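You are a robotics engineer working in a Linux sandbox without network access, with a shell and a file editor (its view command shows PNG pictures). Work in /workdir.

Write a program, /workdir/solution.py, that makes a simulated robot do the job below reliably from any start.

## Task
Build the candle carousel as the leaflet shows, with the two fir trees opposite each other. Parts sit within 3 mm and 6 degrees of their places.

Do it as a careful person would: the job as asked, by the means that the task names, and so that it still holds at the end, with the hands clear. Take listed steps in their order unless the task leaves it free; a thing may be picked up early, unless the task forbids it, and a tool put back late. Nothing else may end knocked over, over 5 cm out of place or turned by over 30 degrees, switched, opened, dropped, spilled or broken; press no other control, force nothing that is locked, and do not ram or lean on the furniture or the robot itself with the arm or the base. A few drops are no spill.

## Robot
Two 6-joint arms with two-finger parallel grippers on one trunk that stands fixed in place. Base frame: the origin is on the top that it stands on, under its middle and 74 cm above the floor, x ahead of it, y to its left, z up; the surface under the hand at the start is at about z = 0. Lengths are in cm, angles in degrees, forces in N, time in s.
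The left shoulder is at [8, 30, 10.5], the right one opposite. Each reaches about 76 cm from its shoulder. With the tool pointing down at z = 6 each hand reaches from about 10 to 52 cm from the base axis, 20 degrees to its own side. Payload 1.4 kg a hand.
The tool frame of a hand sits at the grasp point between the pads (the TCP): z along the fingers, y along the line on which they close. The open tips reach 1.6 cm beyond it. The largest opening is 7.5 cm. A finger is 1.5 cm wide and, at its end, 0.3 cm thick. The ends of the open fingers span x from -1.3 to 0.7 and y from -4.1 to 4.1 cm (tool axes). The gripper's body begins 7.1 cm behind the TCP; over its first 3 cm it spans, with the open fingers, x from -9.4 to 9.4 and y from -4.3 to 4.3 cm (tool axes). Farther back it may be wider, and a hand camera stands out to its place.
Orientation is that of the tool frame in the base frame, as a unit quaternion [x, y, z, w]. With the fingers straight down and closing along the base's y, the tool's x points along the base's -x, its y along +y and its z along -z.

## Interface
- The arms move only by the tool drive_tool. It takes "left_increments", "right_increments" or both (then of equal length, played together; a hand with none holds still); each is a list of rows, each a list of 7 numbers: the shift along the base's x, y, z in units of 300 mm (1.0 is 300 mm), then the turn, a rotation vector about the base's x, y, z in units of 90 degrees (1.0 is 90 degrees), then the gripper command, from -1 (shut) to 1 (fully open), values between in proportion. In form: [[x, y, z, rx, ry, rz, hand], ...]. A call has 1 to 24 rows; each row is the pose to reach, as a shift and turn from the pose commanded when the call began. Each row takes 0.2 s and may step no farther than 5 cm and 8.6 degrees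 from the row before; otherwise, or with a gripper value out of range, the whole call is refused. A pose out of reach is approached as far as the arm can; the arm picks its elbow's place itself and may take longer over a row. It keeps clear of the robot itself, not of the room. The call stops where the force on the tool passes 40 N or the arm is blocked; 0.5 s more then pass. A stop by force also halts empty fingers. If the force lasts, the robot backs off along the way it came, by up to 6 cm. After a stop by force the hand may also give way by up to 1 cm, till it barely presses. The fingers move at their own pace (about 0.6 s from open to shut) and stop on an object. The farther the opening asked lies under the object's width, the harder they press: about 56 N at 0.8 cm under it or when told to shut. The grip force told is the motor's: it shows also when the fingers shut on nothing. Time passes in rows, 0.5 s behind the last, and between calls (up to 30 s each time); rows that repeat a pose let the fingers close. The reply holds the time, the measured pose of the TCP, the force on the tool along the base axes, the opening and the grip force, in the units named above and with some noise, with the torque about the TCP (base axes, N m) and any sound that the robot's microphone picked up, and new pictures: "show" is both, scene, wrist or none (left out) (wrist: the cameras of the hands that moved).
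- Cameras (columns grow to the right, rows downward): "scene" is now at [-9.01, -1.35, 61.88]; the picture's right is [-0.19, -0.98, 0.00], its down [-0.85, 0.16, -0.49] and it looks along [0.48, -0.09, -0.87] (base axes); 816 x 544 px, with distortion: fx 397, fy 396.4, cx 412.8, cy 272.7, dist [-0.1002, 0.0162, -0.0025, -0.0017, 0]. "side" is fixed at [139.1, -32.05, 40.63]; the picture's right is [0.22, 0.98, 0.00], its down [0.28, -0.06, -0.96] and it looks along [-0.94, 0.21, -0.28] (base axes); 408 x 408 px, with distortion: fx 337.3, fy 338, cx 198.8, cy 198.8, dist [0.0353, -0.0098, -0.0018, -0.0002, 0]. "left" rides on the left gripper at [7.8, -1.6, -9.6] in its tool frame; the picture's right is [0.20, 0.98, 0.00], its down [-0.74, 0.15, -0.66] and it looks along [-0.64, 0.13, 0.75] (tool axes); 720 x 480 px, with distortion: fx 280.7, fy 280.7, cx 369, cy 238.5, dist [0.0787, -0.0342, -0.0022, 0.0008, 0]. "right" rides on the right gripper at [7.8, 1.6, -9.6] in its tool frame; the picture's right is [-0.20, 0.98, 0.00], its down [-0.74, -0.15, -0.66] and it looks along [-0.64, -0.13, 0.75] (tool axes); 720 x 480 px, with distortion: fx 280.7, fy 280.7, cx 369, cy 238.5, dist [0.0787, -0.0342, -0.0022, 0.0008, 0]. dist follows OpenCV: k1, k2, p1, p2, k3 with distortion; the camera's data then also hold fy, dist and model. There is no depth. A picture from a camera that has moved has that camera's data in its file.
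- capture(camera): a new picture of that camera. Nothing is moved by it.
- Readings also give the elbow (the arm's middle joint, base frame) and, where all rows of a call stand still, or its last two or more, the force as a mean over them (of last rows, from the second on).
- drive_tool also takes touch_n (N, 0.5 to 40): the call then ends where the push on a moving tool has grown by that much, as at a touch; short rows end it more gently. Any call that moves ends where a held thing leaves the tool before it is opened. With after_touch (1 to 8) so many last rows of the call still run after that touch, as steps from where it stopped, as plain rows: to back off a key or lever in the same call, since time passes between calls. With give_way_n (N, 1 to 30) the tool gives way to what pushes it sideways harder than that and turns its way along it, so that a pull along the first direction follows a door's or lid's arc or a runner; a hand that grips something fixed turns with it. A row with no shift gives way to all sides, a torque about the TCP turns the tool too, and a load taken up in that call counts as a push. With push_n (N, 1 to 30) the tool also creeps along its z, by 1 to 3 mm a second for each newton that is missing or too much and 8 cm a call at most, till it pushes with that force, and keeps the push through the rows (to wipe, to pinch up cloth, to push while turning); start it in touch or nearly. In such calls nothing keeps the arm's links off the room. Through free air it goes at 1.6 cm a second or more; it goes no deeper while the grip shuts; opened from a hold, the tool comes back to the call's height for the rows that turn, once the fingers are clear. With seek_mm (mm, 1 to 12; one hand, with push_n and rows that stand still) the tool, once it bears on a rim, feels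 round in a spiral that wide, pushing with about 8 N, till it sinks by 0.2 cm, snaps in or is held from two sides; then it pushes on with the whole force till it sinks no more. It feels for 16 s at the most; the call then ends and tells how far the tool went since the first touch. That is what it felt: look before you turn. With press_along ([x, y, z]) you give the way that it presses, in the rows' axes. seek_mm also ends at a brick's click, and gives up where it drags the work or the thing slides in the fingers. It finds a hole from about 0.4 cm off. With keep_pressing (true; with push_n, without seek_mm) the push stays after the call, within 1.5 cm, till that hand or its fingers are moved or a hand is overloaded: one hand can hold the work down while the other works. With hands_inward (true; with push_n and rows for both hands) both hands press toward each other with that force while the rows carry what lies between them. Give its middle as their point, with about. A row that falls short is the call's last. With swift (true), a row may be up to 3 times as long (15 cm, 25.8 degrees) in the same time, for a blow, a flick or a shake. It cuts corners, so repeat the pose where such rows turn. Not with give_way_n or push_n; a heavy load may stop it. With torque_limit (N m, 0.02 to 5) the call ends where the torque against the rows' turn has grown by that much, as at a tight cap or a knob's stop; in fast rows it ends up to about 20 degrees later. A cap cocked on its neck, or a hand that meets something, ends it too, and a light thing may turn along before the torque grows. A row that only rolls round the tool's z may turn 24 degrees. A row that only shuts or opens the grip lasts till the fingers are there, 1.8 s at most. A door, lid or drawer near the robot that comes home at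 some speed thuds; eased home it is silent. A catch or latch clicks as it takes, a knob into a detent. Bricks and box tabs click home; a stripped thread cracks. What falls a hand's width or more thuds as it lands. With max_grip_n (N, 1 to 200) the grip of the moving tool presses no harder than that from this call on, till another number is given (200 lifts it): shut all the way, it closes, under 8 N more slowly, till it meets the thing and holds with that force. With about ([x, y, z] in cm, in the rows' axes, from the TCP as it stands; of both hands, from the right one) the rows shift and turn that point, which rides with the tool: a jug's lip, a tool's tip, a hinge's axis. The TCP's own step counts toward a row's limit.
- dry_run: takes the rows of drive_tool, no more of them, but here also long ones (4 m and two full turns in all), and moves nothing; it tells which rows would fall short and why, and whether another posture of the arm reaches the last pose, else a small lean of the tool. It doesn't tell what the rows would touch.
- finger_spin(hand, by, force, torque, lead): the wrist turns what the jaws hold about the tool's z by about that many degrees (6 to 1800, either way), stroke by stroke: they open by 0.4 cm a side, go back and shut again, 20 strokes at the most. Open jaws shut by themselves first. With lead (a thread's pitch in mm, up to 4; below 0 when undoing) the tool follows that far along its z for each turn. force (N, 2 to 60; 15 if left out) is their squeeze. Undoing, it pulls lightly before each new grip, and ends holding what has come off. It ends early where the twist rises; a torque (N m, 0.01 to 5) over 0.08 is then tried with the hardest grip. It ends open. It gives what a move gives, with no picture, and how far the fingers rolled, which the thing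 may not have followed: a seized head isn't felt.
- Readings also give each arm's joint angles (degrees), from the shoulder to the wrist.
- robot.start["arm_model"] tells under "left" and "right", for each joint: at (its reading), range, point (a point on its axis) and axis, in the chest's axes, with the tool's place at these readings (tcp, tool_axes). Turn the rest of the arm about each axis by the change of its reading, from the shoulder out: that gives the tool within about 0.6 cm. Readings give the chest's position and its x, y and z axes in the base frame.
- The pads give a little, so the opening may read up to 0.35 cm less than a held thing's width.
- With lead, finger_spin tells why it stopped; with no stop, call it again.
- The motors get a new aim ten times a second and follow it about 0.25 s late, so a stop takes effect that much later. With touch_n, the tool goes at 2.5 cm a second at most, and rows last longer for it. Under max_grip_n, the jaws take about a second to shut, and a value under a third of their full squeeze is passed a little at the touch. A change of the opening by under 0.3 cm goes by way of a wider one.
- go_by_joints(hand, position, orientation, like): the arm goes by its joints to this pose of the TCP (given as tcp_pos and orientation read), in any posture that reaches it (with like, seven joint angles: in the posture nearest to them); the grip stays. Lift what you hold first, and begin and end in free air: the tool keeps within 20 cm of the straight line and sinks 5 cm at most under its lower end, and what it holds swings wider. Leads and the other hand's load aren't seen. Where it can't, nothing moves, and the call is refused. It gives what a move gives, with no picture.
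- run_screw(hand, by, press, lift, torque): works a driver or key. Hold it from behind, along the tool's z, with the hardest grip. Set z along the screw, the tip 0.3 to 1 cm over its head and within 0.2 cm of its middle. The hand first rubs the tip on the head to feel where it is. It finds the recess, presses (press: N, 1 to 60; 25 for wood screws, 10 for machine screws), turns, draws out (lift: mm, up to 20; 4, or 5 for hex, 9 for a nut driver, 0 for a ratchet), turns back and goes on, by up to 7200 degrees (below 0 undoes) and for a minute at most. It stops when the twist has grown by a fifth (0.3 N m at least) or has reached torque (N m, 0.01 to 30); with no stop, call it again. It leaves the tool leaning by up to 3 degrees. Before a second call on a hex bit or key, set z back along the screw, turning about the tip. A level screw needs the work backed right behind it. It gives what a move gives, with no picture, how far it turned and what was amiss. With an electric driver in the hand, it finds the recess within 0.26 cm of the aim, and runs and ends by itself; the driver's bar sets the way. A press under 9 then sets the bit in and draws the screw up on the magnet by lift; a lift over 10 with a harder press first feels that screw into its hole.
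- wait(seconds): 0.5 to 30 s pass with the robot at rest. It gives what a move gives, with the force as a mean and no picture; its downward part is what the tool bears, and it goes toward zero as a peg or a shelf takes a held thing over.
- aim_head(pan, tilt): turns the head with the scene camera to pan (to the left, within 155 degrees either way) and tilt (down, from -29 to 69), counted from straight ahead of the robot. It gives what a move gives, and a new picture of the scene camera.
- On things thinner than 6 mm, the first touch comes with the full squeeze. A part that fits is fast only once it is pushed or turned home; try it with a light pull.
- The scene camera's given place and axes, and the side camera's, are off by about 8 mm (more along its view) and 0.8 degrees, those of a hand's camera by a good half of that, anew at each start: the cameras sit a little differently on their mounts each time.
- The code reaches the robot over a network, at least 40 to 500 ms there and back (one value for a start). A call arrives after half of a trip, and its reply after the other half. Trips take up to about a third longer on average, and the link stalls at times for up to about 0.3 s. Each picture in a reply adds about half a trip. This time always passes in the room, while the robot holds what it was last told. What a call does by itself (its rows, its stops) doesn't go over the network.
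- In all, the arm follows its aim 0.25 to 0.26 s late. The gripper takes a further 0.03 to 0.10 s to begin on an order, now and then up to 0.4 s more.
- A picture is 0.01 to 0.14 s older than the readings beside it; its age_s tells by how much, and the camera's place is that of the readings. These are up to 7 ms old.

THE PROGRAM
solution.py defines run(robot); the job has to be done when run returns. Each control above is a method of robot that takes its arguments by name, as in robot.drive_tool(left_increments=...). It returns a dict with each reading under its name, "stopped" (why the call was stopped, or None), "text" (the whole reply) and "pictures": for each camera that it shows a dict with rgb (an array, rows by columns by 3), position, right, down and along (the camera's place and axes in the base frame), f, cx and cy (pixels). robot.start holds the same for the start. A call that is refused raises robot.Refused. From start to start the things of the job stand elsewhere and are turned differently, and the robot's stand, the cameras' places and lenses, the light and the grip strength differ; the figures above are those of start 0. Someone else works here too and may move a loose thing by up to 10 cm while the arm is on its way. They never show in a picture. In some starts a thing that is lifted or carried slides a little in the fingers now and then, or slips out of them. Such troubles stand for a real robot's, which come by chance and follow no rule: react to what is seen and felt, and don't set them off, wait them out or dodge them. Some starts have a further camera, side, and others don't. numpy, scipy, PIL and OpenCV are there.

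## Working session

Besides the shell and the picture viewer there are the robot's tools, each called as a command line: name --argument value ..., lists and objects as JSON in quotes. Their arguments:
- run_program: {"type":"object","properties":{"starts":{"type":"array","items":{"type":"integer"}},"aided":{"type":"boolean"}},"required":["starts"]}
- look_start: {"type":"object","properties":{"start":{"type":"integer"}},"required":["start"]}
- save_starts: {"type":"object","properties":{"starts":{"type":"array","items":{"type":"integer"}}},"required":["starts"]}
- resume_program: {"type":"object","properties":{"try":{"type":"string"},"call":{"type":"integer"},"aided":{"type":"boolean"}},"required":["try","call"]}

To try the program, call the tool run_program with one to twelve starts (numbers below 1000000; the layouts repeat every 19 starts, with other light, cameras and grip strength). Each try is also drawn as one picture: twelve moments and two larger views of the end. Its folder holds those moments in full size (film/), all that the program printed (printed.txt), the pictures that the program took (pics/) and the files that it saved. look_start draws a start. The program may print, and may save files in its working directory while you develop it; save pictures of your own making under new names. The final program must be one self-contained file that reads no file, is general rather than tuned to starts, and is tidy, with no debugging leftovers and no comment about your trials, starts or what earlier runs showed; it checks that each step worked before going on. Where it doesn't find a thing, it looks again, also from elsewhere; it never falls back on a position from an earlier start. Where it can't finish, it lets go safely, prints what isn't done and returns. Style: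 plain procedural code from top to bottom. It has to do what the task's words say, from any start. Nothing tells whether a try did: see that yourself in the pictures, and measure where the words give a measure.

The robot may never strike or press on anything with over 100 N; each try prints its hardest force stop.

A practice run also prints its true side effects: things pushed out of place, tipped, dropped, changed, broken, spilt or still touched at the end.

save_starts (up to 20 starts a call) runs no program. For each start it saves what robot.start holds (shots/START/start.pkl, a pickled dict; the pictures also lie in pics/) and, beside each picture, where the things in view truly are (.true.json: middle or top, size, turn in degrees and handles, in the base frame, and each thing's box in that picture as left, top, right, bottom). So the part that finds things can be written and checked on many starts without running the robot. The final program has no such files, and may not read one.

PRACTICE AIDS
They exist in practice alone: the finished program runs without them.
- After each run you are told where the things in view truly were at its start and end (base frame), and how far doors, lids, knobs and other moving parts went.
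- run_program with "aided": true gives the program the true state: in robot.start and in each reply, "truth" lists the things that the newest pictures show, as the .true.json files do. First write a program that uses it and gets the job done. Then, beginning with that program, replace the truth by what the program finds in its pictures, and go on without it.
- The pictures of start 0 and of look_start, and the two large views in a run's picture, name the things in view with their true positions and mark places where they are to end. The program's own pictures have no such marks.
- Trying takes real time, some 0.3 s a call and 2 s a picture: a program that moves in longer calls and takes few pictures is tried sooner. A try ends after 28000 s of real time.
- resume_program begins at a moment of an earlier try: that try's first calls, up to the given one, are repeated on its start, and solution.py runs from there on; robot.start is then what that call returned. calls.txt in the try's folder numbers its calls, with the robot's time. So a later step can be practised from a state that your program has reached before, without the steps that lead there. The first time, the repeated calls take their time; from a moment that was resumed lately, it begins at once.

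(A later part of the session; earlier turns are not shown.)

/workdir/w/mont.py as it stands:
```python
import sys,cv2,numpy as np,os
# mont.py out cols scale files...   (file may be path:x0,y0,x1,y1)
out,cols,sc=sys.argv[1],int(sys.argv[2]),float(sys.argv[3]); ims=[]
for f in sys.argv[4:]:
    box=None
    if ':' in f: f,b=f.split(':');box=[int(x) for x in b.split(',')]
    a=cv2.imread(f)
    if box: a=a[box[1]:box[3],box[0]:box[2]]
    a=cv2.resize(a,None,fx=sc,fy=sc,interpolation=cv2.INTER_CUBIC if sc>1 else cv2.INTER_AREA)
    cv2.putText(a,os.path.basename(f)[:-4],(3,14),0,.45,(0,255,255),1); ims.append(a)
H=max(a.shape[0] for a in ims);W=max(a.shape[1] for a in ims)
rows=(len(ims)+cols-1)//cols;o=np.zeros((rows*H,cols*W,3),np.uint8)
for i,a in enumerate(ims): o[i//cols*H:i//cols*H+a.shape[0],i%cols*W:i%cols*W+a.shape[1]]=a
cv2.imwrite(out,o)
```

```bash
cd /workdir; for r in 203 308 315; do echo == $r; n=$(grep -n TROUBLE runs/026_start$r/log.txt | head -1 | cut -d: -f1); sed -n "$((n-9)),$((n+4))p" runs/026_start$r/log.txt | cut -c1-260; done
```

```text
== 203
[134]   look_at_seat turnt[-0.01 -0.01 -0.  ]1.3 s0.44/534 tree[-0.01  0.01  0.01]0.3 s0.48/116
[139] look look_at_seat left found 706 of 1529 moved [-0.09  0.22 -0.32 -1.12 -1.29  0.09] rest [-0.67  0.93 -1.36 -6.13 -6.62 -0.18]
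[139] look look_at_seat right found 545 of 1591 moved [-0.02  0.02 -0.   -0.01 -0.01 -0.02] rest [-0.    0.03  0.06 -0.05  0.07  0.02]
[139]   look_at_seat turnt[-0.01 -0.01  0.02]1.5 s0.40/530 tree[-0.01 -0.    0.01]0.1 s0.47/118
[140] press b0.25 z0.94 a2.3 > 0.17  > b0.19 z1.00 a0.7 [-7.0, 4.7, 1.6]
[141] press b0.19 z1.00 a0.7 > 0.17 w > b0.23 z0.98 a1.0 [-5.7, 7.4, 1.7]
[143] look look_at left found 703 of 1523 moved [-0.1   0.09 -0.01 -0.82 -0.71  0.2 ] rest [-0.74  0.98 -1.32 -6.7  -7.09  0.03]
[143] look look_at right found 534 of 1595 moved [-0.    0.01  0.01 -0.01  0.02  0.07] rest [-0.    0.03  0.07 -0.06  0.09  0.08]
[143]   look_at turnt[-0.01 -0.01  0.01]1.2 s0.39/523 tree[-0.04  0.01  0.05]0.2 s0.48/116
[144] TROUBLE out of the left arm's reach
[145] STOPPED drive_tool stopped in row 4 (left hand): the force on the tool changed by as much as was asked; the commanded pose now lies on the row's line, as far along as the tool got ["stopped in row 4 (left hand): the force on the tool changed by as much a
[147] STOPPED drive_tool None ["left hand out of reach, approached as far as the arm can: row 4 (row 4: the arm can't take that pose from this posture; short by 0.9 cm and 0.0 degrees)"]
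[147] SLIDE mat [42.2  -7.76  0.7 ] [42.2  -7.76  0.7 ] <[41.1, -10.0, 2.8] 135 t0 [0.7, 4.8]>
[147] SLID [42.2  -7.76  0.7 ] [42.2  -7.76  0.7 ] 135.3 [ 40.62 -10.07   0.7 ] <[41.1, -10.0, 2.8] 135 t0 [0.7, 4.8]> <[59.1, -7.4, 3.2] 135 t0 [0.7, 5.6]>
== 308
[599] look look_at_seat left found 285 of 490 moved [ 0.02 -0.   -0.02 -0.04  0.02 -0.08] rest [-0.03 -0.02  0.01  0.28 -0.03 -0.31]
[599] look look_at_seat right found 361 of 539 moved [-0.02  0.03  0.01  0.05  0.1   0.03] rest [-0.1   0.08  0.18 -0.17  0.14 -0.11]
[599]   look_at_seat hub[ 0.01 -0.01 -0.01]2.5 s0.58/324 vane[-0.   -0.01 -0.01]0.1 s0.67/252
[604] look look_at_seat left found 286 of 469 moved [-0.03  0.04 -0.04 -0.07 -0.05  0.01] rest [-0.05  0.02 -0.03  0.2  -0.08 -0.29]
[604] look look_at_seat right found 353 of 526 moved [ 0.   -0.03 -0.02 -0.16 -0.08 -0.01] rest [-0.08  0.05  0.14 -0.31  0.05 -0.12]
[604]   look_at_seat hub[-0.05  0.02 -0.01]1.8 s0.60/318 vane[0.01 0.01 0.  ]0.1 s0.70/240
[609] look look_at_seat left found 279 of 472 moved [ 0.03  0.08  0.04  0.01 -0.09  0.07] rest [-0.02  0.09  0.01  0.21 -0.17 -0.22]
[609] look look_at_seat right found 358 of 535 moved [-0.03 -0.03  0.04  0.11  0.   -0.05] rest [-0.1   0.02  0.17 -0.19  0.05 -0.17]
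[609]   look_at_seat hub[ 0.05 -0.04 -0.01]2.7 s0.58/318 vane[0.   0.01 0.  ]0.0 s0.69/242
[609] TROUBLE out of the right arm's reach
[612] STOPPED drive_tool stopped in row 2 (right hand): the force on the tool changed by as much as was asked; the commanded pose now lies on the row's line, as far along as the tool got ["stopped in row 2 (right hand): the force on the tool changed by as much
[614] STOPPED drive_tool None ['right hand out of reach, approached as far as the arm can: row 2 (row 2: joint 4 at its end (1 is at the shoulder); short by 0.5 cm and 0.0 degrees)']
[614] SLIDE mat [43.25 -7.61  0.7 ] [43.25 -7.61  0.7 ] <[41.0, -9.9, 2.8] 135 t0 [0.7, 4.8]>
[614] SLID [43.25 -7.61  0.7 ] [43.25 -7.61  0.7 ] 134.8 [41.2  -9.76  0.7 ] <[41.0, -9.9, 2.8] 135 t0 [0.7, 4.8]> <[41.1, -9.9, 21.1] 128 t0 [18.6, 23.5]>
== 315
[118] look look_at left found 792 of 1524 moved [-0.14  0.14 -0.23 -1.3  -1.45  0.15] rest [-0.34  0.36 -0.55 -2.87 -3.    0.01]
[118] look look_at right found 563 of 1560 moved [ 0.01 -0.04 -0.    0.04 -0.    0.07] rest [-0.07 -0.03  0.05  0.04  0.03 -0.14]
[118]   look_at turnt[ 0.03  0.01 -0.01]1.8 s0.44/550 tree[-0.06  0.01  0.07]0.5 s0.51/120
[123] look look_at_seat left found 750 of 1522 moved [-0.2   0.33 -0.44 -1.87 -1.91  0.22] rest [-0.5   0.65 -0.93 -4.4  -4.57  0.23]
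[123] look look_at_seat right found 508 of 1566 moved [ 0.04 -0.05  0.03 -0.15  0.04 -0.11] rest [-0.03 -0.07  0.07 -0.1   0.07 -0.23]
[123]   look_at_seat turnt[ 0.    0.01 -0.  ]0.8 s0.38/546 tree[ 0.01 -0.   -0.  ]0.1 s0.49/118
[128] look look_at_seat left found 762 of 1506 moved [-0.32  0.23 -0.4  -1.95 -1.99  0.34] rest [-0.75  0.8  -1.22 -5.83 -6.05  0.54]
[128] look look_at_seat right found 494 of 1554 moved [ 0.04 -0.01 -0.    0.02  0.01  0.09] rest [ 0.01 -0.07  0.06 -0.08  0.08 -0.13]
[128]   look_at_seat turnt[-0.    0.    0.02]1.3 s0.40/537 tree[ 0.    0.   -0.01]0.2 s0.51/114
[128] TROUBLE out of the left arm's reach
[133] check [(np.float64(0.61), 91, 'base'), (np.float64(0.62), 86, 'pillar')]
[135] look look_at_load left found 738 of 1340 moved [ 0.01  0.    0.02 -0.18 -0.05  0.06] rest [ 0.01  0.    0.01 -0.16 -0.04  0.06]
[135] look look_at_load right found 438 of 989 moved [-0.09 -0.27 -0.3  -0.61 -0.04  0.64] rest [-0.05 -0.2  -0.21 -0.46 -0.13  0.62]
[135]   look_at_load tree[ 0.04 -0.   -0.01]1.3 s0.53/114
```

```bash
cd /workdir; cat src/d_arm.py
```

```text
# ---------------------------------------------------------------- an arm and its errors

JOINTS = [0, 1, 3, 4, 5, 6]
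OPEN = 7.5
REST_HEIGHT = 28
STRAIGHT_ELBOW, FOLDED_ELBOW = 18, 155
# Degrees by which each joint trails its command, and the play of the first, which its reading does not show.
FRICTION = np.array([0.24, 0.38, 0.25, 0.25, 0.25, 0.18])
PLAY = np.array([0.13, 0, 0, 0, 0, 0])
# About how far (cm) a degree of each joint moves the hand.
LEVERS = np.array([0.8, 0.8, 0.7, 0.4, 0.3, 0.2])

# What may be amiss: joint zeros (degrees), sag under load (degrees per N m), the arm's stand (cm), the tool (cm, degrees).
ERROR_SIZES = np.array([2.0] * 6 + [0.4] * 4 + [1.1, 1.1, 0.3] + [0.12] * 3 + [0.4] * 3)
LEFT_OVER = np.r_[[0.08] * 3, np.radians([0.15] * 3)]


class Trouble(Exception):
    """A step that did not work."""


def read_pose(reply, side):
    return pose(reply[side + "_tcp_pos"], Rotation.from_quat(reply[side + "_orientation"]).as_matrix())


def make_arm(start, side):
    model, chest = start["arm_model"][side], pose(start["chest position"], np.array(start["chest axes"]).T)
    read = read_pose(start, side)
    arm = Record(
        side=side, zero=np.array(model["at"])[JOINTS], limits=np.array(model["range"])[JOINTS],
        points=apply(chest, np.array(model["point"])[JOINTS]), axes=unit(np.array(model["axis"])[JOINTS]) @ chest[:3, :3].T,
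        tool=chest @ pose(model["tcp"], Rotation.from_matrix(np.array(model["tool_axes"]).T).as_matrix()),
        errors=np.zeros(len(ERROR_SIZES)), doubt=np.eye(len(ERROR_SIZES)), sightings=[], last_miss=np.zeros(6),
        command=read, lag=np.zeros(6), opening=OPEN, load=None, hand=node(side + " hand", PALM, None, read))
    arm.camera = node(side, None, arm.hand, inverse(read) @ camera_pose(start["pictures"][side]))
    arm.fingers = [node(side + " finger", finger_form(sign), arm.hand) for sign in (1, -1)]
    arm.q = arm.home = arm.seen_at = arm.zero
    return arm


def twist_between(A, B):
    """The shift and the turn (base axes) that take pose A to pose B."""
    return np.r_[B[:3, 3] - A[:3, 3], cv2.Rodrigues(B[:3, :3] @ A[:3, :3].T)[0].ravel()]


def twisted(T, twist):
    return pose(T[:3, 3] + twist[:3], turned(twist[3:]) @ T[:3, :3])


def chain(arm, q):
    """For these joint angles: the tool's pose, a point on each joint's axis, and the axes."""
    T, points, axes = np.eye(4), [], []
    for point, axis, angle in zip(arm.points, arm.axes, np.radians(q - arm.zero)):
        points.append(T[:3, :3] @ point + T[:3, 3])
        axes.append(T[:3, :3] @ axis)
        R = turned(axis * angle)
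        T = T @ pose(point - R @ point, R)
    return T @ arm.tool, np.array(points), np.array(axes)


def jacobian(T, points, axes):
    return np.radians(np.c_[np.cross(axes, T[:3, 3] - points), axes].T)


def weight_torques(arm, q):
    """Roughly the torque (N m) that the arm's own weight puts on its four middle joints."""
    T, points, axes = chain(arm, q)
    centres = np.array([points[1:3].mean(0), points[2:4].mean(0), points[4], points[5], T[:3, 3] - 10 * T[:3, 2]])
    levers = np.einsum("jkx,jx->jk", np.cross(centres - points[1:5, None], -UP), axes[1:5])
    return np.triu(np.ones((4, 5))) * levers @ [1.3, 1.0, 0.45, 0.4, 0.7] * 0.0981


def modelled_pose(arm, q, torques):
    """Where the tool is by the errors learnt so far, and how that changes with each of them."""
    e = arm.errors * ERROR_SIZES
    T, points, axes = chain(arm, q + e[:6] + np.r_[0, e[6:10] * torques, 0])
    J, R = jacobian(T, points, axes), T[:3, :3]
    T = pose(e[10:13]) @ T @ pose(e[13:16], turned(np.radians(e[16:])))
    return T, np.c_[J, J[:, 1:5] * torques, np.eye(6)[:, :3], np.kron(np.diag([1, np.radians(1)]), R)] * ERROR_SIZES


def nearness(arm, q):
    return np.exp(-0.5 * (length(q - arm.seen_at) / 25) ** 2)


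def true_pose(arm, q):
    """The best guess of the tool's pose; near the posture of the last look, that look counts in full."""
    return twisted(modelled_pose(arm, q, weight_torques(arm, q))[0], arm.last_miss * nearness(arm, q))


def learn_errors(arm, posture, sighted, free):
    """Take note that a picture showed the hand at a pose in a posture, and fit the arm's errors to all such sightings."""
    basis = np.kron(np.eye(2), sighted[:3, :3]) @ free.basis
    arm.sightings.append((posture, weight_torques(arm, posture), sighted,
                          np.linalg.inv(basis @ free.doubt @ basis.T + np.diag(LEFT_OVER ** 2))))
    for _ in range(2):
        H, g = np.eye(len(arm.errors)), -arm.errors
        for q, torques, seen, weight in arm.sightings:
            T, X = modelled_pose(arm, q, torques)
            miss = twist_between(T, seen)
            weight = weight / (1 + (miss @ weight @ miss) / 30 * (len(arm.sightings) > 4))
            H, g = H + X.T @ weight @ X, g + X.T @ weight @ miss
        arm.doubt = np.linalg.inv(H)
        arm.errors = arm.errors + arm.doubt @ g
    arm.seen_at = posture
    arm.last_miss = twist_between(modelled_pose(arm, posture, weight_torques(arm, posture))[0], sighted)


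def hand_freedom(arm):
    """How far the hand may be from where it is thought to be."""
    X = modelled_pose(arm, arm.q, weight_torques(arm, arm.q))[1]
    local = np.kron(np.eye(2), arm.hand.T[:3, :3].T)
    free = freedom(arm.hand, 1, 1)
    free.basis = np.linalg.cholesky(local @ (X @ arm.doubt @ X.T + np.diag(2 * LEFT_OVER) ** 2) @ local.T)
    return free


def solve_joints(arm, T, q, truly=True):
    """Joint angles near q that bring the tool to T (truly, or as it is read), or None if there are none."""
    scale = np.array([1, 1, 1, 20, 20, 20])
    low, high = (arm.limits + truly * np.array([2, -2])).T
    low[2] = STRAIGHT_ELBOW if truly else low[2]
    for _ in range(40):
        links = chain(arm, q)
        miss = twist_between(true_pose(arm, q) if truly else links[0], T) * scale
        if length(miss) < 0.003:
            return q
        J = jacobian(*links) * scale[:, None]
        step = J.T @ np.linalg.solve(J @ J.T + 1e-4 * np.eye(6), miss)
        q, before = np.clip(q + step * min(1, 20 / np.abs(step).max()), low, high), q
        if length(q - before) < 1e-3:
            break
    return None


def heading_to(arm, point):
    return bearing(point - arm.points[0])


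def joints_for(arm, T):
    """The arm's everyday posture for the true tool pose T, or None."""
    q = arm.home.copy()
    q[0] += wrap(heading_to(arm, T[:3, 3]) - heading_to(arm, arm.tool[:3, 3])) * arm.axes[0, 2]
    q[3] -= 30
    return solve_joints(arm, T, q)


def raised(T, height):
    return pose(UP * height) @ T


def backed(T, distance):
    return T @ pose((0, 0, -distance))


def swung_round(arm, T, degrees):
    """The pose T turned about the arm's first joint."""
    return about_z(degrees, arm.points[0]) @ pose(-arm.points[0]) @ T


def tool_pose(at, heading, pitch):
    """Fingers down and closing across the heading, then raised toward it by pitch."""
    return about_z(heading, at) @ pose(rotation=turned([0, -np.radians(pitch), 0]) @ np.diag([-1.0, 1, -1]))


def take_reading(job, reply):
    job.reply = reply
    for arm in job.arms:
        rough = np.array(reply[arm.side + "_joint angles"])[JOINTS]
        exact = solve_joints(arm, read_pose(reply, arm.side), rough, truly=False)
        read = rough if exact is None else exact
        arm.q = np.clip(arm.q, read - PLAY, read + PLAY)
        arm.gap = reply[arm.side + "_finger_gap"]
        arm.hand.T = true_pose(arm, arm.q)
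        for finger, sign in zip(arm.fingers, (1, -1)):
            finger.T = pose((0, sign * arm.gap / 2, 0))


# ---------------------------------------------------------------- keeping clear

def moved_balls(T, balls):
    return np.c_[apply(T, balls[:, :3]), balls[:, 3]]


def hand_balls(arm, gap, load=None):
    """Balls that stand for the gripper, its camera and a load (form and pose), in the tool frame."""
    lens = arm.camera.T[:3, 3] * [0, 1, 0] + [8.5, 0, -10.45]
    finger = FINGER_BALLS + [0, gap / 2, 0, 0]
    parts = [finger, finger * [1, -1, 1, 1], PALM_BALLS, row_of_balls((-2, 0, -11.5), lens, 0.8), [[*lens, 1.3]]]
    if load:
        points = apply(load[1], outline(load[0], np.array([100.0, 100, 5]), 0.9)[0])
        parts.append(np.c_[points, np.zeros(len(points))])
    return np.vstack(parts)


def arm_balls(arm, q, in_hand):
    """Balls round the whole arm in the posture q: first the hand's, last the upper arm's."""
    e = arm.errors * ERROR_SIZES
    _, points, axes = chain(arm, q + e[:6])
    _, shoulder, elbow, wrist, yoke, _ = points + e[10:13]
    forearm = elbow + 6 * unit(np.cross(wrist - elbow, axes[2]))
    motor = yoke + axes[4] * np.sign((yoke - wrist) @ axes[4]) * 4
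    return np.vstack([moved_balls(true_pose(arm, q), in_hand), [[*motor, 4.2]], row_of_balls(wrist, forearm, 3.5),
                      row_of_balls(forearm, elbow, 4.2), row_of_balls(elbow, shoulder, 3.6)])


def held(arm):
    return arm.load and (arm.load.form, arm.load.T)


def other(job, arm):
    return job.arms[arm is job.arms[0]]


def balls_now(arm):
    return arm_balls(arm, arm.q, hand_balls(arm, arm.gap, held(arm)))


def obstacles(job, arm, but=None):
    """The things that this arm has to keep clear of, and the balls of the other arm."""
    things = [t for t in job.things + job.fixtures if t not in [but] + [a.load for a in job.arms]]
    return things, balls_now(other(job, arm))


def clearance(balls, around):
    """The least distance of the balls from the table and the obstacles; 3 cm stands for plenty."""
    things, others = around
    least = min(3.0, (balls[:, 2] - balls[:, 3]).min())
    for thing in things:
        p = apply(inverse(world(thing)), balls[:, :3])
        close = length(p - np.clip(p, thing.form.low, thing.form.high)) - balls[:, 3] < max(least, 0)
        if close.any():
            least = min(least, (distance_to(thing, balls[close, :3]) - balls[close, 3]).min())
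    return min(least, (cdist(balls[:, :3], others[:, :3]) - 1.15 * (balls[:, 3:] + others[:, 3])).min() - 0.4)


def room_in(arm, q, in_hand, around):
    """The arm's clearance in this posture; it also has to keep off its own shoulder."""
    balls = arm_balls(arm, q, in_hand)
    hand, own = balls[:len(in_hand)], np.r_[balls[-5:, :3], [balls[-1, :3] - 5 * UP]]
    return min(clearance(balls, around), 2 * ((cdist(hand[:, :3], own) - hand[:, 3:]).min() - 6.1), (FOLDED_ELBOW - q[2]) / 2)


def joint_line(corners, step):
    return [corners[0]] + [q for a, b in zip(corners, corners[1:])
                           for q in np.linspace(a, b, 1 + int(np.ceil(length((b - a) * LEVERS) / step)))[1:]]


def plan_path(job, arm, goal, gap):
    """Corners of a clear way through the joints to the goal: straight, over the top, or else found at random."""
    around, in_hand, start = obstacles(job, arm), hand_balls(arm, max(gap, arm.gap), held(arm)), arm.q
    room = lambda q: room_in(arm, q, in_hand, around)
    apart = lambda a, b: length((b - a) * LEVERS)
    ends = [(start, room(start) - 0.15), (goal, room(goal) - 0.15)]
    margin = 1.5 if len(arm.sightings) > 3 else 2.9

    def clear(*corners):
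        line = joint_line(corners, 1.0)[1:]
        return all(room(q) >= min([margin] + [least + 0.12 * apart(q, end) for end, least in ends]) for q in line[3::6] + line)

    def above(q):
        found = [solve_joints(arm, raised(true_pose(arm, q), height), q) for height in (3, 7)]
        return [q] + [p for p in found if p is not None] + [q - [0, rise, 0, 0, 0, 0] for rise in (6, 14)]

    def within_limits(q):
        return np.clip(q, arm.limits[:, 0] + 2, arm.limits[:, 1] - 2)

    ways = [[start, within_limits(a), within_limits(b), goal] for a in above(start) for b in above(goal)]
    for way in sorted(ways, key=lambda way: sum(map(apart, way, way[1:]))):
        if clear(*way):
            return way
    trees, rng = ([[start]], [[goal]]), np.random.default_rng(0)
    for turn in range(1500):
        tree, facing = trees[turn % 2], trees[1 - turn % 2]
        target = within_limits(start + rng.uniform() * (goal - start) + rng.normal(size=6) * [20, 25, 25, 25, 15, 15] - [0, 10, 0, 0, 0, 0])
        way = min(tree, key=lambda way: apart(way[-1], target))
        q = way[-1] + (target - way[-1]) * min(1, rng.uniform(3, 15) / apart(way[-1], target))
        if clear(way[-1], q):
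            tree.append(way + [q])
            rest = min(facing, key=lambda way: apart(way[-1], q))
            if clear(q, rest[-1]):
                way, short = (tree[-1] + rest[::-1])[::-1 if turn % 2 else 1], [start]
                while len(way) > 1:
                    way = way[next((k for k in range(len(way) - 1, 1, -1) if clear(way[0], way[k])), 1):]
                    short.append(way[0])
                return short
    raise Trouble(f"no clear way for the {arm.side} arm")


# ---------------------------------------------------------------- moving

def play(job, arm, poses, **options):
    """Send the tool through these poses, given as they are read. Tells why it stopped short, if it did."""
    for first in range(0, len(poses), 24):
        part = poses[first:first + 24]
        grip = 2 * arm.opening / OPEN - 1
        rows = [[*map(float, twist_between(arm.command, T) / np.repeat([30, np.pi / 2], 3)), float(grip)] for T in part]
        try:
            reply = job.robot.drive_tool(**{arm.side + "_increments": rows}, show="none", **options)
        except job.robot.Refused as refusal:
            return str(refusal)
        take_reading(job, reply)
        arm.command = part[-1]
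        if reply["stopped"] or "out of reach" in reply["text"]:
            arm.command, arm.lag = read_pose(reply, arm.side), np.zeros(6)
            return reply["stopped"] or "out of reach"
    return None


def pose_line(A, B, step):
    twist = twist_between(A, B)
    count = int(np.ceil(max(length(twist[:3]) / step, length(twist[3:]) / np.radians(min(7, 4 * step)), 1e-9)))
    return [twisted(A, twist * k / count) for k in range(1, count + 1)]


def travel(job, arm, T, opening=None):
    """Take the hand to the true pose T by a clear way."""
    goal = joints_for(arm, T)
    if goal is None:
        raise Trouble(f"out of the {arm.side} arm's reach")
    arm.opening = arm.opening if opening is None else opening
    poses = []
    for q in joint_line(plan_path(job, arm, goal, arm.opening), 3.0)[1:]:
        poses += pose_line((poses or [arm.command])[-1], chain(arm, q)[0], 3.5)
    arm.lag = np.zeros(6)
    stop = play(job, arm, poses + poses[-1:])
    if stop:
        raise Trouble(f"the {arm.side} arm was stopped: {stop}")


def follow(job, arm, poses):
    """Move the hand through these true poses; each joint is told a little more, to get over its friction."""
    q, lead, read = arm.q, np.zeros(6), []
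    for T in poses:
        q, before = solve_joints(arm, T, q), q
        if q is None:
            raise Trouble(f"out of the {arm.side} arm's reach")
        lead = np.clip(lead + (q - before) / 0.15, -1, 1)
        read += pose_line((read or [arm.command])[-1], chain(arm, q + arm.lag + lead * FRICTION)[0], 3.5)
    stop = play(job, arm, read)
    if stop:
        raise Trouble(f"the {arm.side} arm was stopped: {stop}")
    return q - arm.q


def slide(job, arm, T, step=0.8):
    return follow(job, arm, pose_line(arm.hand.T, T, step))


def settle(job, arm, T, within=0.05, tries=3):
    """Bring the hand to T through free air, and correct till its readings say that it is there."""
    for _ in range(tries):
        arm.lag = np.clip(arm.lag + 0.35 * slide(job, arm, T), -0.8, 0.8)
        miss = twist_between(arm.hand.T, T)
        if length(miss[:2]) < within and abs(miss[2]) < 2 * within and length(miss[3:]) < 0.15 * within:
            break


def set_fingers(job, arm, opening, **options):
    arm.opening = opening
    play(job, arm, [arm.command] * 3, **options)
```

```bash
cd /workdir; grep -v 'right found\|^\[[0-9]*\] check' runs/026_start203/log.txt | sed -n '8,200p' | grep -A200 'PLAN tree' | cut -c1-190 | head -70
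```

```text
[71] PLAN tree [30.5 10.9] left pitch 44 turn 12 at 0.0 put -39 room 1.2 seat [37.4 -8.4]
[74] look look_at left found 761 of 1280 moved [ 0.   -0.09 -0.06 -0.07 -0.11 -0.26] rest [-0.01 -0.05 -0.03 -0.02 -0.07 -0.23]
[74]   look_at tree[ 0.01 -0.01  0.  ]0.0 s0.62/68
[76] look look_at left found 798 of 1463 moved [ 0.06  0.01 -0.02 -0.2  -0.14 -0.12] rest [ 0.03 -0.01 -0.03 -0.14 -0.13 -0.24]
[76]   look_at tree[ 0.03 -0.01  0.  ]0.0 s0.56/92
[78] look take_hold left found 637 of 1344 moved [ 0.07 -0.01 -0.01 -0.09  0.02  0.08] rest [ 0.06 -0.   -0.04 -0.14 -0.07 -0.11]
[78]   take_hold tree[0.02 0.01 0.  ]0.0 s0.39/98
[79] shut left 2.11 22.9
[81] look look_at_load left found 788 of 1572 moved [ 0.02  0.06 -0.01  0.12 -0.07  0.09] rest [ 0.06  0.05 -0.04 -0.01 -0.11 -0.01]
[81]   look_at_load tree[-0.15 -0.    0.05]5.1 s0.56/88
[81] lifted b0.14 z2.53 a5.4
[88] look look_at_load left found 858 of 1482 moved [-0.17 -0.09 -0.06 -0.04 -0.32 -0.1 ] rest [-0.1  -0.05 -0.07  0.06 -0.22 -0.09]
[88]   look_at_load turnt[ 0.03  0.04 -0.01]0.1 s0.64/595 tree[ 0.05  0.01 -0.05]0.6 s0.56/116
[93] look look_at_seat left found 844 of 1500 moved [0.03 0.03 0.   0.06 0.07 0.08] rest [-0.05 -0.01 -0.05  0.1  -0.13 -0.01]
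[93]   look_at_seat turnt[-0. -0.  0.]1.7 s0.63/552 tree[ 0.02 -0.   -0.02]0.1 s0.54/116
[96] look look_at_seat left found 848 of 1524 moved [-0.02 -0.03  0.03 -0.14 -0.1  -0.04] rest [-0.05 -0.02 -0.02 -0.01 -0.19 -0.05]
[96]   look_at_seat turnt[-0.03  0.    0.  ]1.8 s0.62/554 tree[ 0.   -0.   -0.01]0.2 s0.54/117
[101] look look_at_seat left found 863 of 1519 moved [ 0.01  0.07 -0.07  0.17  0.01  0.1 ] rest [-0.03  0.04 -0.07  0.13 -0.16  0.05]
[101]   look_at_seat turnt[-0.03 -0.    0.01]2.6 s0.63/552 tree[-0.01  0.    0.  ]0.1 s0.55/116
[106] look look_at_seat left found 762 of 1510 moved [ 0.1   0.18 -0.21 -0.77 -0.73  0.05] rest [ 0.06  0.21 -0.26 -0.59 -0.84  0.1 ]
[106]   look_at_seat turnt[ 0.02 -0.01  0.02]2.0 s0.53/542 tree[ 0.02 -0.   -0.01]0.5 s0.52/113
[110] look look_at_seat left found 732 of 1517 moved [-0.22  0.03 -0.13 -0.98 -0.82 -0.16] rest [-0.15  0.24 -0.39 -1.52 -1.61 -0.05]
[110]   look_at_seat turnt[0.03 0.01 0.  ]0.6 s0.47/544 tree[-0.06  0.    0.04]1.3 s0.54/116
[111] press b0.16 z0.92 a1.7 > 0.17  > b0.09 z1.01 a0.7 [0.5, -1.9, 4.1]
[112] press b0.09 z1.01 a0.7 > 0.17 w > b0.16 z1.01 a1.0 [-2.0, 1.4, 1.6]
[114] look look_at left found 730 of 1518 moved [-0.01  0.05 -0.07 -0.57 -0.71 -0.  ] rest [-0.16  0.29 -0.45 -2.03 -2.27 -0.06]
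[114]   look_at turnt[ 0.02 -0.    0.  ]0.2 s0.45/547 tree[-0.04  0.01  0.04]0.7 s0.51/115
[119] look look_at_seat left found 725 of 1518 moved [-0.11  0.14 -0.21 -0.95 -1.07 -0.12] rest [-0.26  0.41 -0.64 -2.84 -3.2  -0.17]
[119]   look_at_seat turnt[ 0.01 -0.    0.01]0.6 s0.42/544 tree[-0.03  0.    0.04]0.1 s0.50/115
[124] look look_at_seat left found 723 of 1522 moved [-0.14  0.14 -0.23 -1.03 -1.14 -0.12] rest [-0.39  0.54 -0.84 -3.74 -4.2  -0.29]
[124]   look_at_seat turnt[ 0.   -0.01  0.02]1.3 s0.41/537 tree[-0.05  0.01  0.06]0.4 s0.48/114
[129] look look_at_seat left found 714 of 1523 moved [-0.05  0.17 -0.22 -0.87 -1.04 -0.02] rest [-0.43  0.68 -1.02 -4.42 -5.04 -0.3 ]
[129]   look_at_seat turnt[-0.02 -0.01  0.01]1.1 s0.41/532 tree[ 0.05 -0.01 -0.07]0.2 s0.46/114
[134] look look_at_seat left found 723 of 1538 moved [-0.23  0.13 -0.17 -1.31 -1.01 -0.03] rest [-0.64  0.77 -1.13 -5.46 -5.76 -0.29]
[134]   look_at_seat turnt[-0.01 -0.01 -0.  ]1.3 s0.44/534 tree[-0.01  0.01  0.01]0.3 s0.48/116
[139] look look_at_seat left found 706 of 1529 moved [-0.09  0.22 -0.32 -1.12 -1.29  0.09] rest [-0.67  0.93 -1.36 -6.13 -6.62 -0.18]
[139]   look_at_seat turnt[-0.01 -0.01  0.02]1.5 s0.40/530 tree[-0.01 -0.    0.01]0.1 s0.47/118
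[140] press b0.25 z0.94 a2.3 > 0.17  > b0.19 z1.00 a0.7 [-7.0, 4.7, 1.6]
[141] press b0.19 z1.00 a0.7 > 0.17 w > b0.23 z0.98 a1.0 [-5.7, 7.4, 1.7]
[143] look look_at left found 703 of 1523 moved [-0.1   0.09 -0.01 -0.82 -0.71  0.2 ] rest [-0.74  0.98 -1.32 -6.7  -7.09  0.03]
[143]   look_at turnt[-0.01 -0.01  0.01]1.2 s0.39/523 tree[-0.04  0.01  0.05]0.2 s0.48/116
[144] TROUBLE out of the left arm's reach
[145] STOPPED drive_tool stopped in row 4 (left hand): the force on the tool changed by as much as was asked; the commanded pose now lies on the row's line, as far along as the tool got ["st
[147] STOPPED drive_tool None ["left hand out of reach, approached as far as the arm can: row 4 (row 4: the arm can't take that pose from this posture; short by 0.9 cm and 0.0 degrees)"]
[147] SLIDE mat [42.2  -7.76  0.7 ] [42.2  -7.76  0.7 ] <[41.1, -10.0, 2.8] 135 t0 [0.7, 4.8]>
[147] SLID [42.2  -7.76  0.7 ] [42.2  -7.76  0.7 ] 135.3 [ 40.62 -10.07   0.7 ] <[41.1, -10.0, 2.8] 135 t0 [0.7, 4.8]> <[59.1, -7.4, 3.2] 135 t0 [0.7, 5.6]>
```

```bash
cd /workdir; R=runs/026_start203; python3 w/mont.py w/a.png 2 0.5 $R/v101l.jpg $R/v101r.jpg $R/v110l.jpg $R/v110r.jpg $R/v139l.jpg $R/v139r.jpg
```

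```text
(no output)
```

View /workdir/w/a.png

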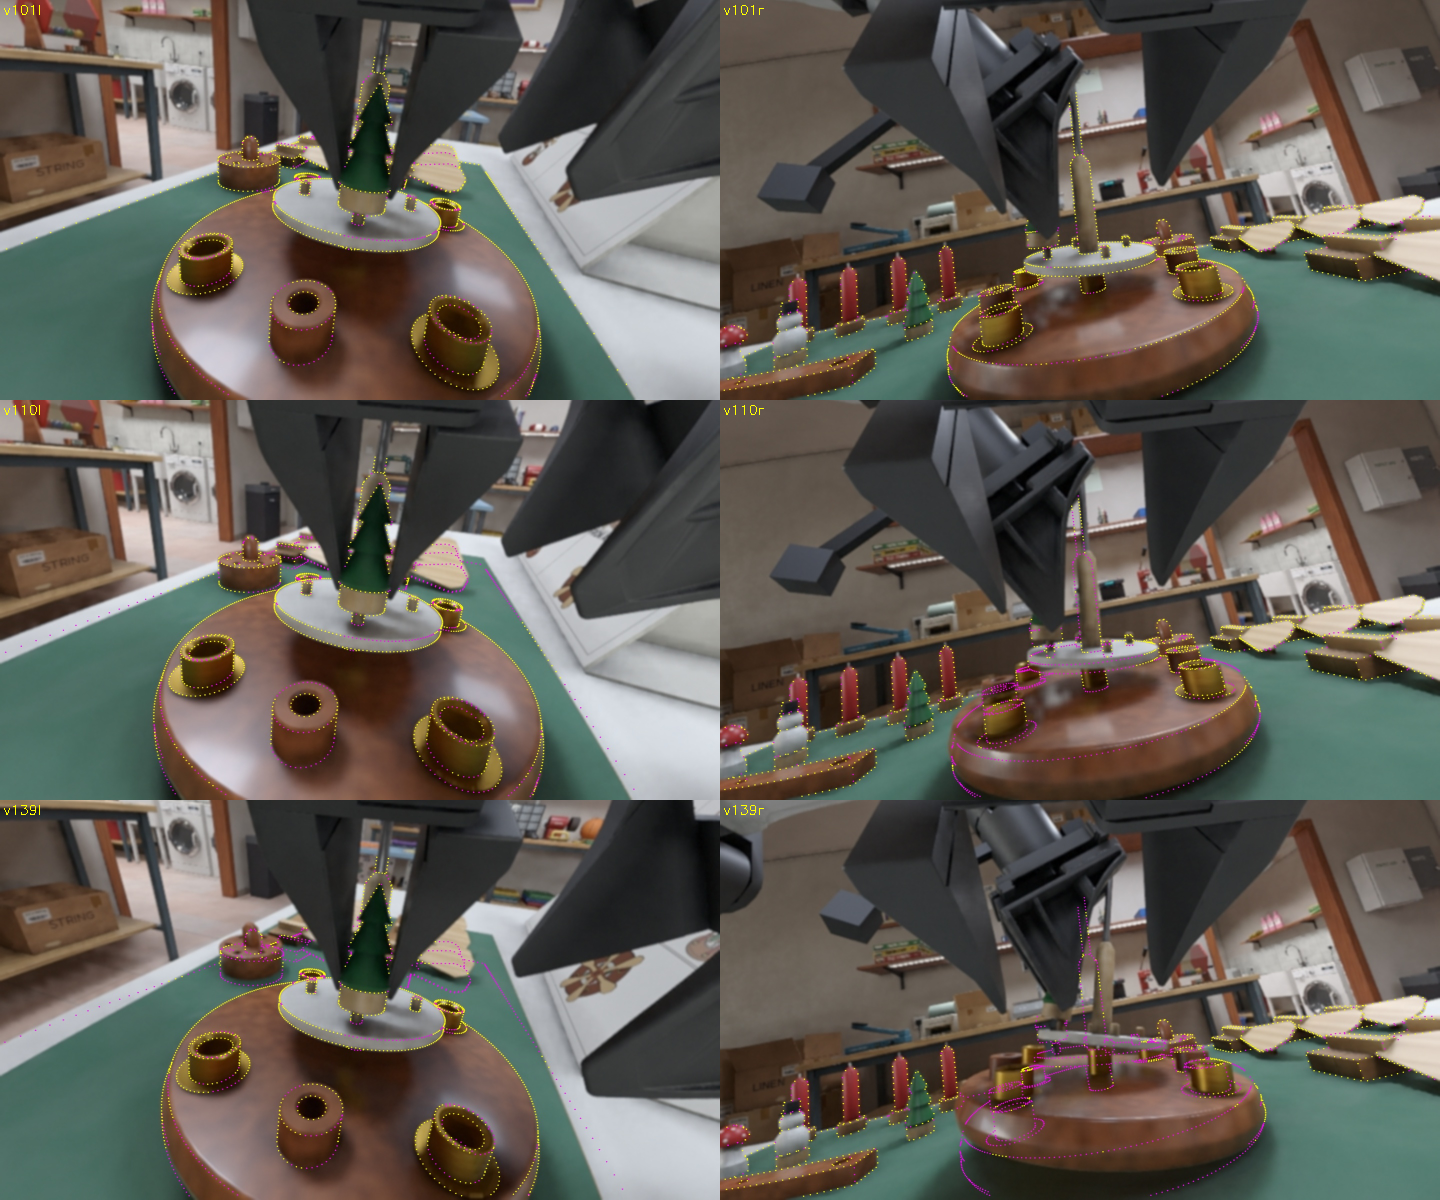

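```bash
cd /workdir; export OMP_NUM_THREADS=1; for r in 026_start203 026_start1 026_start308 026_start315 022_start12 022_start5 022_start18; do echo == $r; grep -h 'PLAN\|lifted' runs/$r/log.txt | awk '/PLAN/{s=$0} /lifted/{print s, $3,$4,$5}' | sed 's/\[ */[/g; s/  */ /g; s/PLAN //; s/seat \[[^]]*\]//; s/at [0-9.]* //' | grep 'tree\|snow\|toad\|vane\|cross\|hub' | cut -c1-110; done
```

```text
== 026_start203
[71] tree [30.5 10.9] left pitch 44 turn 12 put -39 room 1.2  b0.14 z2.53 a5.4
== 026_start1
[56] tree [30.8 11.3] left pitch 48 turn 0 put -50 room 1.14  b0.24 z2.40 a6.6
[104] toadstool [23. 19.1] right pitch 48 turn -36 put 31 room 1.46  b0.11 z2.30 a2.8
[151] tree [34.7 7.5] right pitch 48 turn -24 put 31 room 1.5  b0.56 z2.28 a6.0
[209] snowman [26.9 15.2] right pitch 48 turn 0 put 31 room 1.58  b0.35 z2.46 a4.2
== 026_start308
[74] tree [31.7 11.1] right pitch 48 turn -12 put 30 room 1.54  b0.52 z2.43 a5.9
[111] snowman [27.8 15. ] left pitch 44 turn -36 put -48 room 1.19  b0.09 z2.40 a5.3
[160] toadstool [23.9 18.9] right pitch 48 turn 12 put 30 room 1.56  b0.35 z2.40 a3.7
[209] tree [35.6 7.2] right pitch 48 turn -24 put 30 room 1.5  b0.55 z2.41 a6.2
[452] crossbar [24.6 9. ] left pitch 45 turn 0 at -2.0 put -45 room 0.66  b0.16 z2.25 a0.2
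[498] hub [59.2 -7.3] left pitch 45 turn 0 put -48 room 1.6  b0.48 z1.90 a0.4
[531] vane [55.7 -22.8] right pitch 48 turn 0 put 0 room 0.71  b0.04 z2.08 a0.7
== 026_start315
[69] tree [31.1 12.2] left pitch 44 turn 0 put -37 room 1.2  b0.05 z2.53 a5.9
[164] tree [31.2 12.1] right pitch 48 turn -12 put 32 room 1.55  b0.30 z2.23 a7.1
[194] snowman [27.2 16.1] left pitch 44 turn -36 put -59 room 1.17  b0.09 z2.59 a5.2
== 022_start12
== 022_start5
[156] crossbar [25.6 9.6] left pitch 45 turn 0 at -2.0 put -54 room 0.66  b0.01 z2.35 a0.6
[191] crossbar [25.7 9.4] left pitch 50 turn 0 at -4.0 put -54 room 0.58  b0.12 z2.31 a0.8
== 022_start18
[126] crossbar [24.8 8.2] left pitch 45 turn 0 at -2.0 put -45 room 0.66  b0.08 z2.24 a0.3
[491] hub [59.5 -7.9] right pitch 35 turn 0 put 28 room 1.6  b0.33 z2.06 a1.6
[656] hub [59.6 -7.9] left pitch 52 turn 0 put -50 room 1.6  b0.12 z1.92 a0.4
[793] hub [59.9 -8.2] right pitch 45 turn 36 put 29 room 1.5  b0.09 z1.93 a2.5
[1010] vane [48.7 -18.1] right pitch 48 turn 0 put 39 room 0.71  b0.57 z2.12 a3.1
[1099] vane [53.4 -23.3] right pitch 44 turn 0 put 17 room 0.67  b0.44 z1.96 a2.7
[1146] vane [58. -28.6] right pitch 44 turn 0 put 37 room 0.51  b0.37 z2.21 a3.0
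```

```bash
cd /workdir; export OMP_NUM_THREADS=1; grep -v '^\[[0-9]*\] check\| found ' runs/026_start308/log.txt | grep -A60 'PLAN vane' | cut -c1-170 | head -48; grep 'FIND AG\|PLAN cross' runs/026_start1/log.txt | cut -c1-200 | head -5
```

```text
[531] PLAN vane [ 55.7 -22.8] right pitch 48 turn 0 at 1.6 put 0 room 0.71 seat [ 40.3 -11.8]
[534]   look_at vane[ 0.18 -0.1   0.  ]1.3 s0.63/86
[536]   look_at vane[-0.11 -0.02  0.  ]0.6 s0.60/181
[539]   take_hold vane[-0.05  0.06  0.  ]0.5 s0.56/177
[540] shut right 1.06 41.3
[542]   look_at_load vane[-0.09  0.03  0.02]0.7 s0.58/167
[542] lifted b0.04 z2.08 a0.7
[544]   look_at turnt[ 0.01 -0.   -0.  ]0.5 s0.00/0 hub[ 0.01 -0.   -0.  ]0.2 s0.67/172
[546]   swing_round turnt[0.01 0.   0.  ]1.2 s0.05/4 hub[-0.    0.01  0.  ]1.2 s0.62/194
[548] shut left 1.47 30.2
[549] SWUNG hub left 6 [-0.07  0.07] true sway hub [0.1 0. ] bar [0.1 0. ]
[552]   look_at_load hub[-0.06  0.02  0.  ]2.2 s0.57/276 vane[ 0.04  0.   -0.01]0.4 s0.65/277
[554]   set_in turnt[-0. -0. -0.]0.1 s0.60/58 hub[-0. -0. -0.]4.1 s0.58/278
[558]   look_at_seat hub[ 0.01 -0.01  0.  ]1.9 s0.60/281 vane[-0.02 -0.01  0.  ]0.2 s0.65/294
[561] follow feel_in [ 0.22  0.01  0.11  0.2  -0.61 -0.29] [-2.6, -1.8, -1.8]
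[562] press b0.26 z0.76 a0.7 > 0.11  > b0.26 z0.76 a1.4 [4.2, 0.7, 5.5]
[563] press b0.26 z0.76 a1.4 > 0.11 w > b0.22 z0.73 a1.5 [2.4, -2.1, 2.5]
[565]   look_at hub[-0.01 -0.03 -0.  ]1.6 s0.59/275 vane[-0.01 -0.01  0.  ]0.1 s0.65/279
[567]   look_at hub[ 0.  0. -0.]1.3 s0.58/302 vane[-0. -0. -0.]0.0 s0.65/279
[573]   look_at_seat hub[0. 0. 0.]0.4 s0.58/304 vane[-0.01 -0.01  0.01]0.1 s0.68/248
[578]   look_at_seat hub[ 0. -0.  0.]1.4 s0.60/284 vane[0.   0.01 0.01]0.1 s0.68/240
[581]   look_at_seat hub[ 0.01 -0.    0.  ]1.3 s0.59/286 vane[ 0.   -0.01 -0.01]0.1 s0.68/240
[584]   look_at_seat hub[-0. -0. -0.]0.1 s0.60/286 vane[ 0. -0.  0.]0.0 s0.69/246
[587] follow feel_in [ 0.07  0.21  0.21  0.35 -0.43  0.04] [-2.3, -0.7, -1.6]
[588] press b0.25 z0.86 a0.6 > 0.21  > b0.24 z0.85 a1.3 [2.5, 1.1, 3.8]
[589] press b0.24 z0.85 a1.3 > 0.21 w > b0.27 z0.86 a1.6 [3.2, 0.1, 4.3]
[591]   look_at hub[ 0.01 -0.02 -0.  ]1.2 s0.60/287 vane[-0.02  0.    0.  ]0.1 s0.68/242
[593]   look_at hub[ 0.05 -0.02 -0.01]2.0 s0.57/312 vane[-0.01 -0.    0.01]0.0 s0.68/242
[599]   look_at_seat hub[ 0.01 -0.01 -0.01]2.5 s0.58/324 vane[-0.   -0.01 -0.01]0.1 s0.67/252
[604]   look_at_seat hub[-0.05  0.02 -0.01]1.8 s0.60/318 vane[0.01 0.01 0.  ]0.1 s0.70/240
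[609]   look_at_seat hub[ 0.05 -0.04 -0.01]2.7 s0.58/318 vane[0.   0.01 0.  ]0.0 s0.69/242
[609] TROUBLE out of the right arm's reach
[612] STOPPED drive_tool stopped in row 2 (right hand): the force on the tool changed by as much as was asked; the commanded pose now lies on the row's line, as far along
[614] STOPPED drive_tool None ['right hand out of reach, approached as far as the arm can: row 2 (row 2: joint 4 at its end (1 is at the shoulder); short by 0.5 cm and 0.
[614] SLIDE mat [43.25 -7.61  0.7 ] [43.25 -7.61  0.7 ] <[41.0, -9.9, 2.8] 135 t0 [0.7, 4.8]>
[614] SLID [43.25 -7.61  0.7 ] [43.25 -7.61  0.7 ] 134.8 [41.2  -9.76  0.7 ] <[41.0, -9.9, 2.8] 135 t0 [0.7, 4.8]> <[41.1, -9.9, 21.1] 128 t0 [18.6, 23.5]>
[466] PLAN crossbar [23.7  9.2] left pitch 45 turn 0 at -2.0 put -45 room 0.66 seat [40.2 -9.5]
[471] FIND AGAIN crossbar ['left'] True [23.7  9.2  0.7] [18.4  8.   0.7] <[19.1, 7.6, 1.3] 135 t0 [0.7, 1.9]>
[471] PLAN crossbar [18.4  8. ] left pitch 50 turn 0 at -4.0 put 0 room -0.77 seat [40.2 -9.5]
[471] PLAN crossbar [18.4  8. ] left pitch 50 turn 0 at -4.0 put 0 room -0.77 seat [40.2 -9.5]
[471] PLAN crossbar [18.4  8. ] left pitch 50 turn 0 at -4.0 put 0 room -0.77 seat [40.2 -9.5]
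```

```bash
cd /workdir; R=runs/026_start308; python3 - <<'E'
import cv2,numpy as np
R='/workdir/runs/026_start308/'
ims=[]
for c in(554,584,609):
    row=[]
    for s in 'lr':
        a=cv2.imread(R+f'v{c}{s}.jpg')[150:700,330:1130];cv2.putText(a,f'{c}{s}',(5,25),0,.9,(0,255,255),2);row.append(cv2.resize(a,None,fx=.8,fy=.8,interpolation=cv2.INTER_AREA))
    ims.append(np.hstack(row))
cv2.imwrite('/workdir/w/a.png',np.vstack(ims))
E
grep ' found ' $R/log.txt | tail -32 | cut -c1-140 | awk 'NR%3==0'
```

```text
[544] look look_at left found 121 of 183 moved [-0.02 -0.04  0.1   0.14  0.06 -0.13] rest [-0.02 -0.04  0.1   0.15  0.06 -0.14]
[552] look look_at_load right found 416 of 630 moved [-0.13  0.09  0.1  -0.13  0.01  0.06] rest [-0.1   0.09  0.12 -0.11  0.01  0.05]
[558] look look_at_seat left found 284 of 477 moved [-0.02 -0.01  0.    0.03 -0.03 -0.01] rest [-0.1  -0.06 -0.04  0.28 -0.14 -0.3 ]
[565] look look_at right found 438 of 683 moved [ 0.06 -0.06  0.01  0.03 -0.24 -0.12] rest [-0.05 -0.04  0.1  -0.09 -0.13 -0.17]
[573] look look_at_seat left found 267 of 458 moved [ 0.04 -0.07 -0.   -0.03  0.08 -0.03] rest [-0.05 -0.09 -0.01  0.3  -0.02 -0.24]
[578] look look_at_seat right found 366 of 542 moved [-0.    0.05  0.02  0.04  0.06  0.08] rest [-0.15  0.08  0.16 -0.23  0.08 -0.  ]
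[584] look look_at_seat left found 262 of 439 moved [-0.01  0.03 -0.    0.   -0.03 -0.06] rest [-0.07 -0.04 -0.    0.25 -0.14 -0.13]
[591] look look_at right found 359 of 539 moved [ 0.01 -0.03  0.08  0.05  0.01 -0.15] rest [-0.11  0.05  0.19 -0.23  0.02 -0.17]
[599] look look_at_seat left found 285 of 490 moved [ 0.02 -0.   -0.02 -0.04  0.02 -0.08] rest [-0.03 -0.02  0.01  0.28 -0.03 -0.31]
[604] look look_at_seat right found 353 of 526 moved [ 0.   -0.03 -0.02 -0.16 -0.08 -0.01] rest [-0.08  0.05  0.14 -0.31  0.05 -0.12]
```

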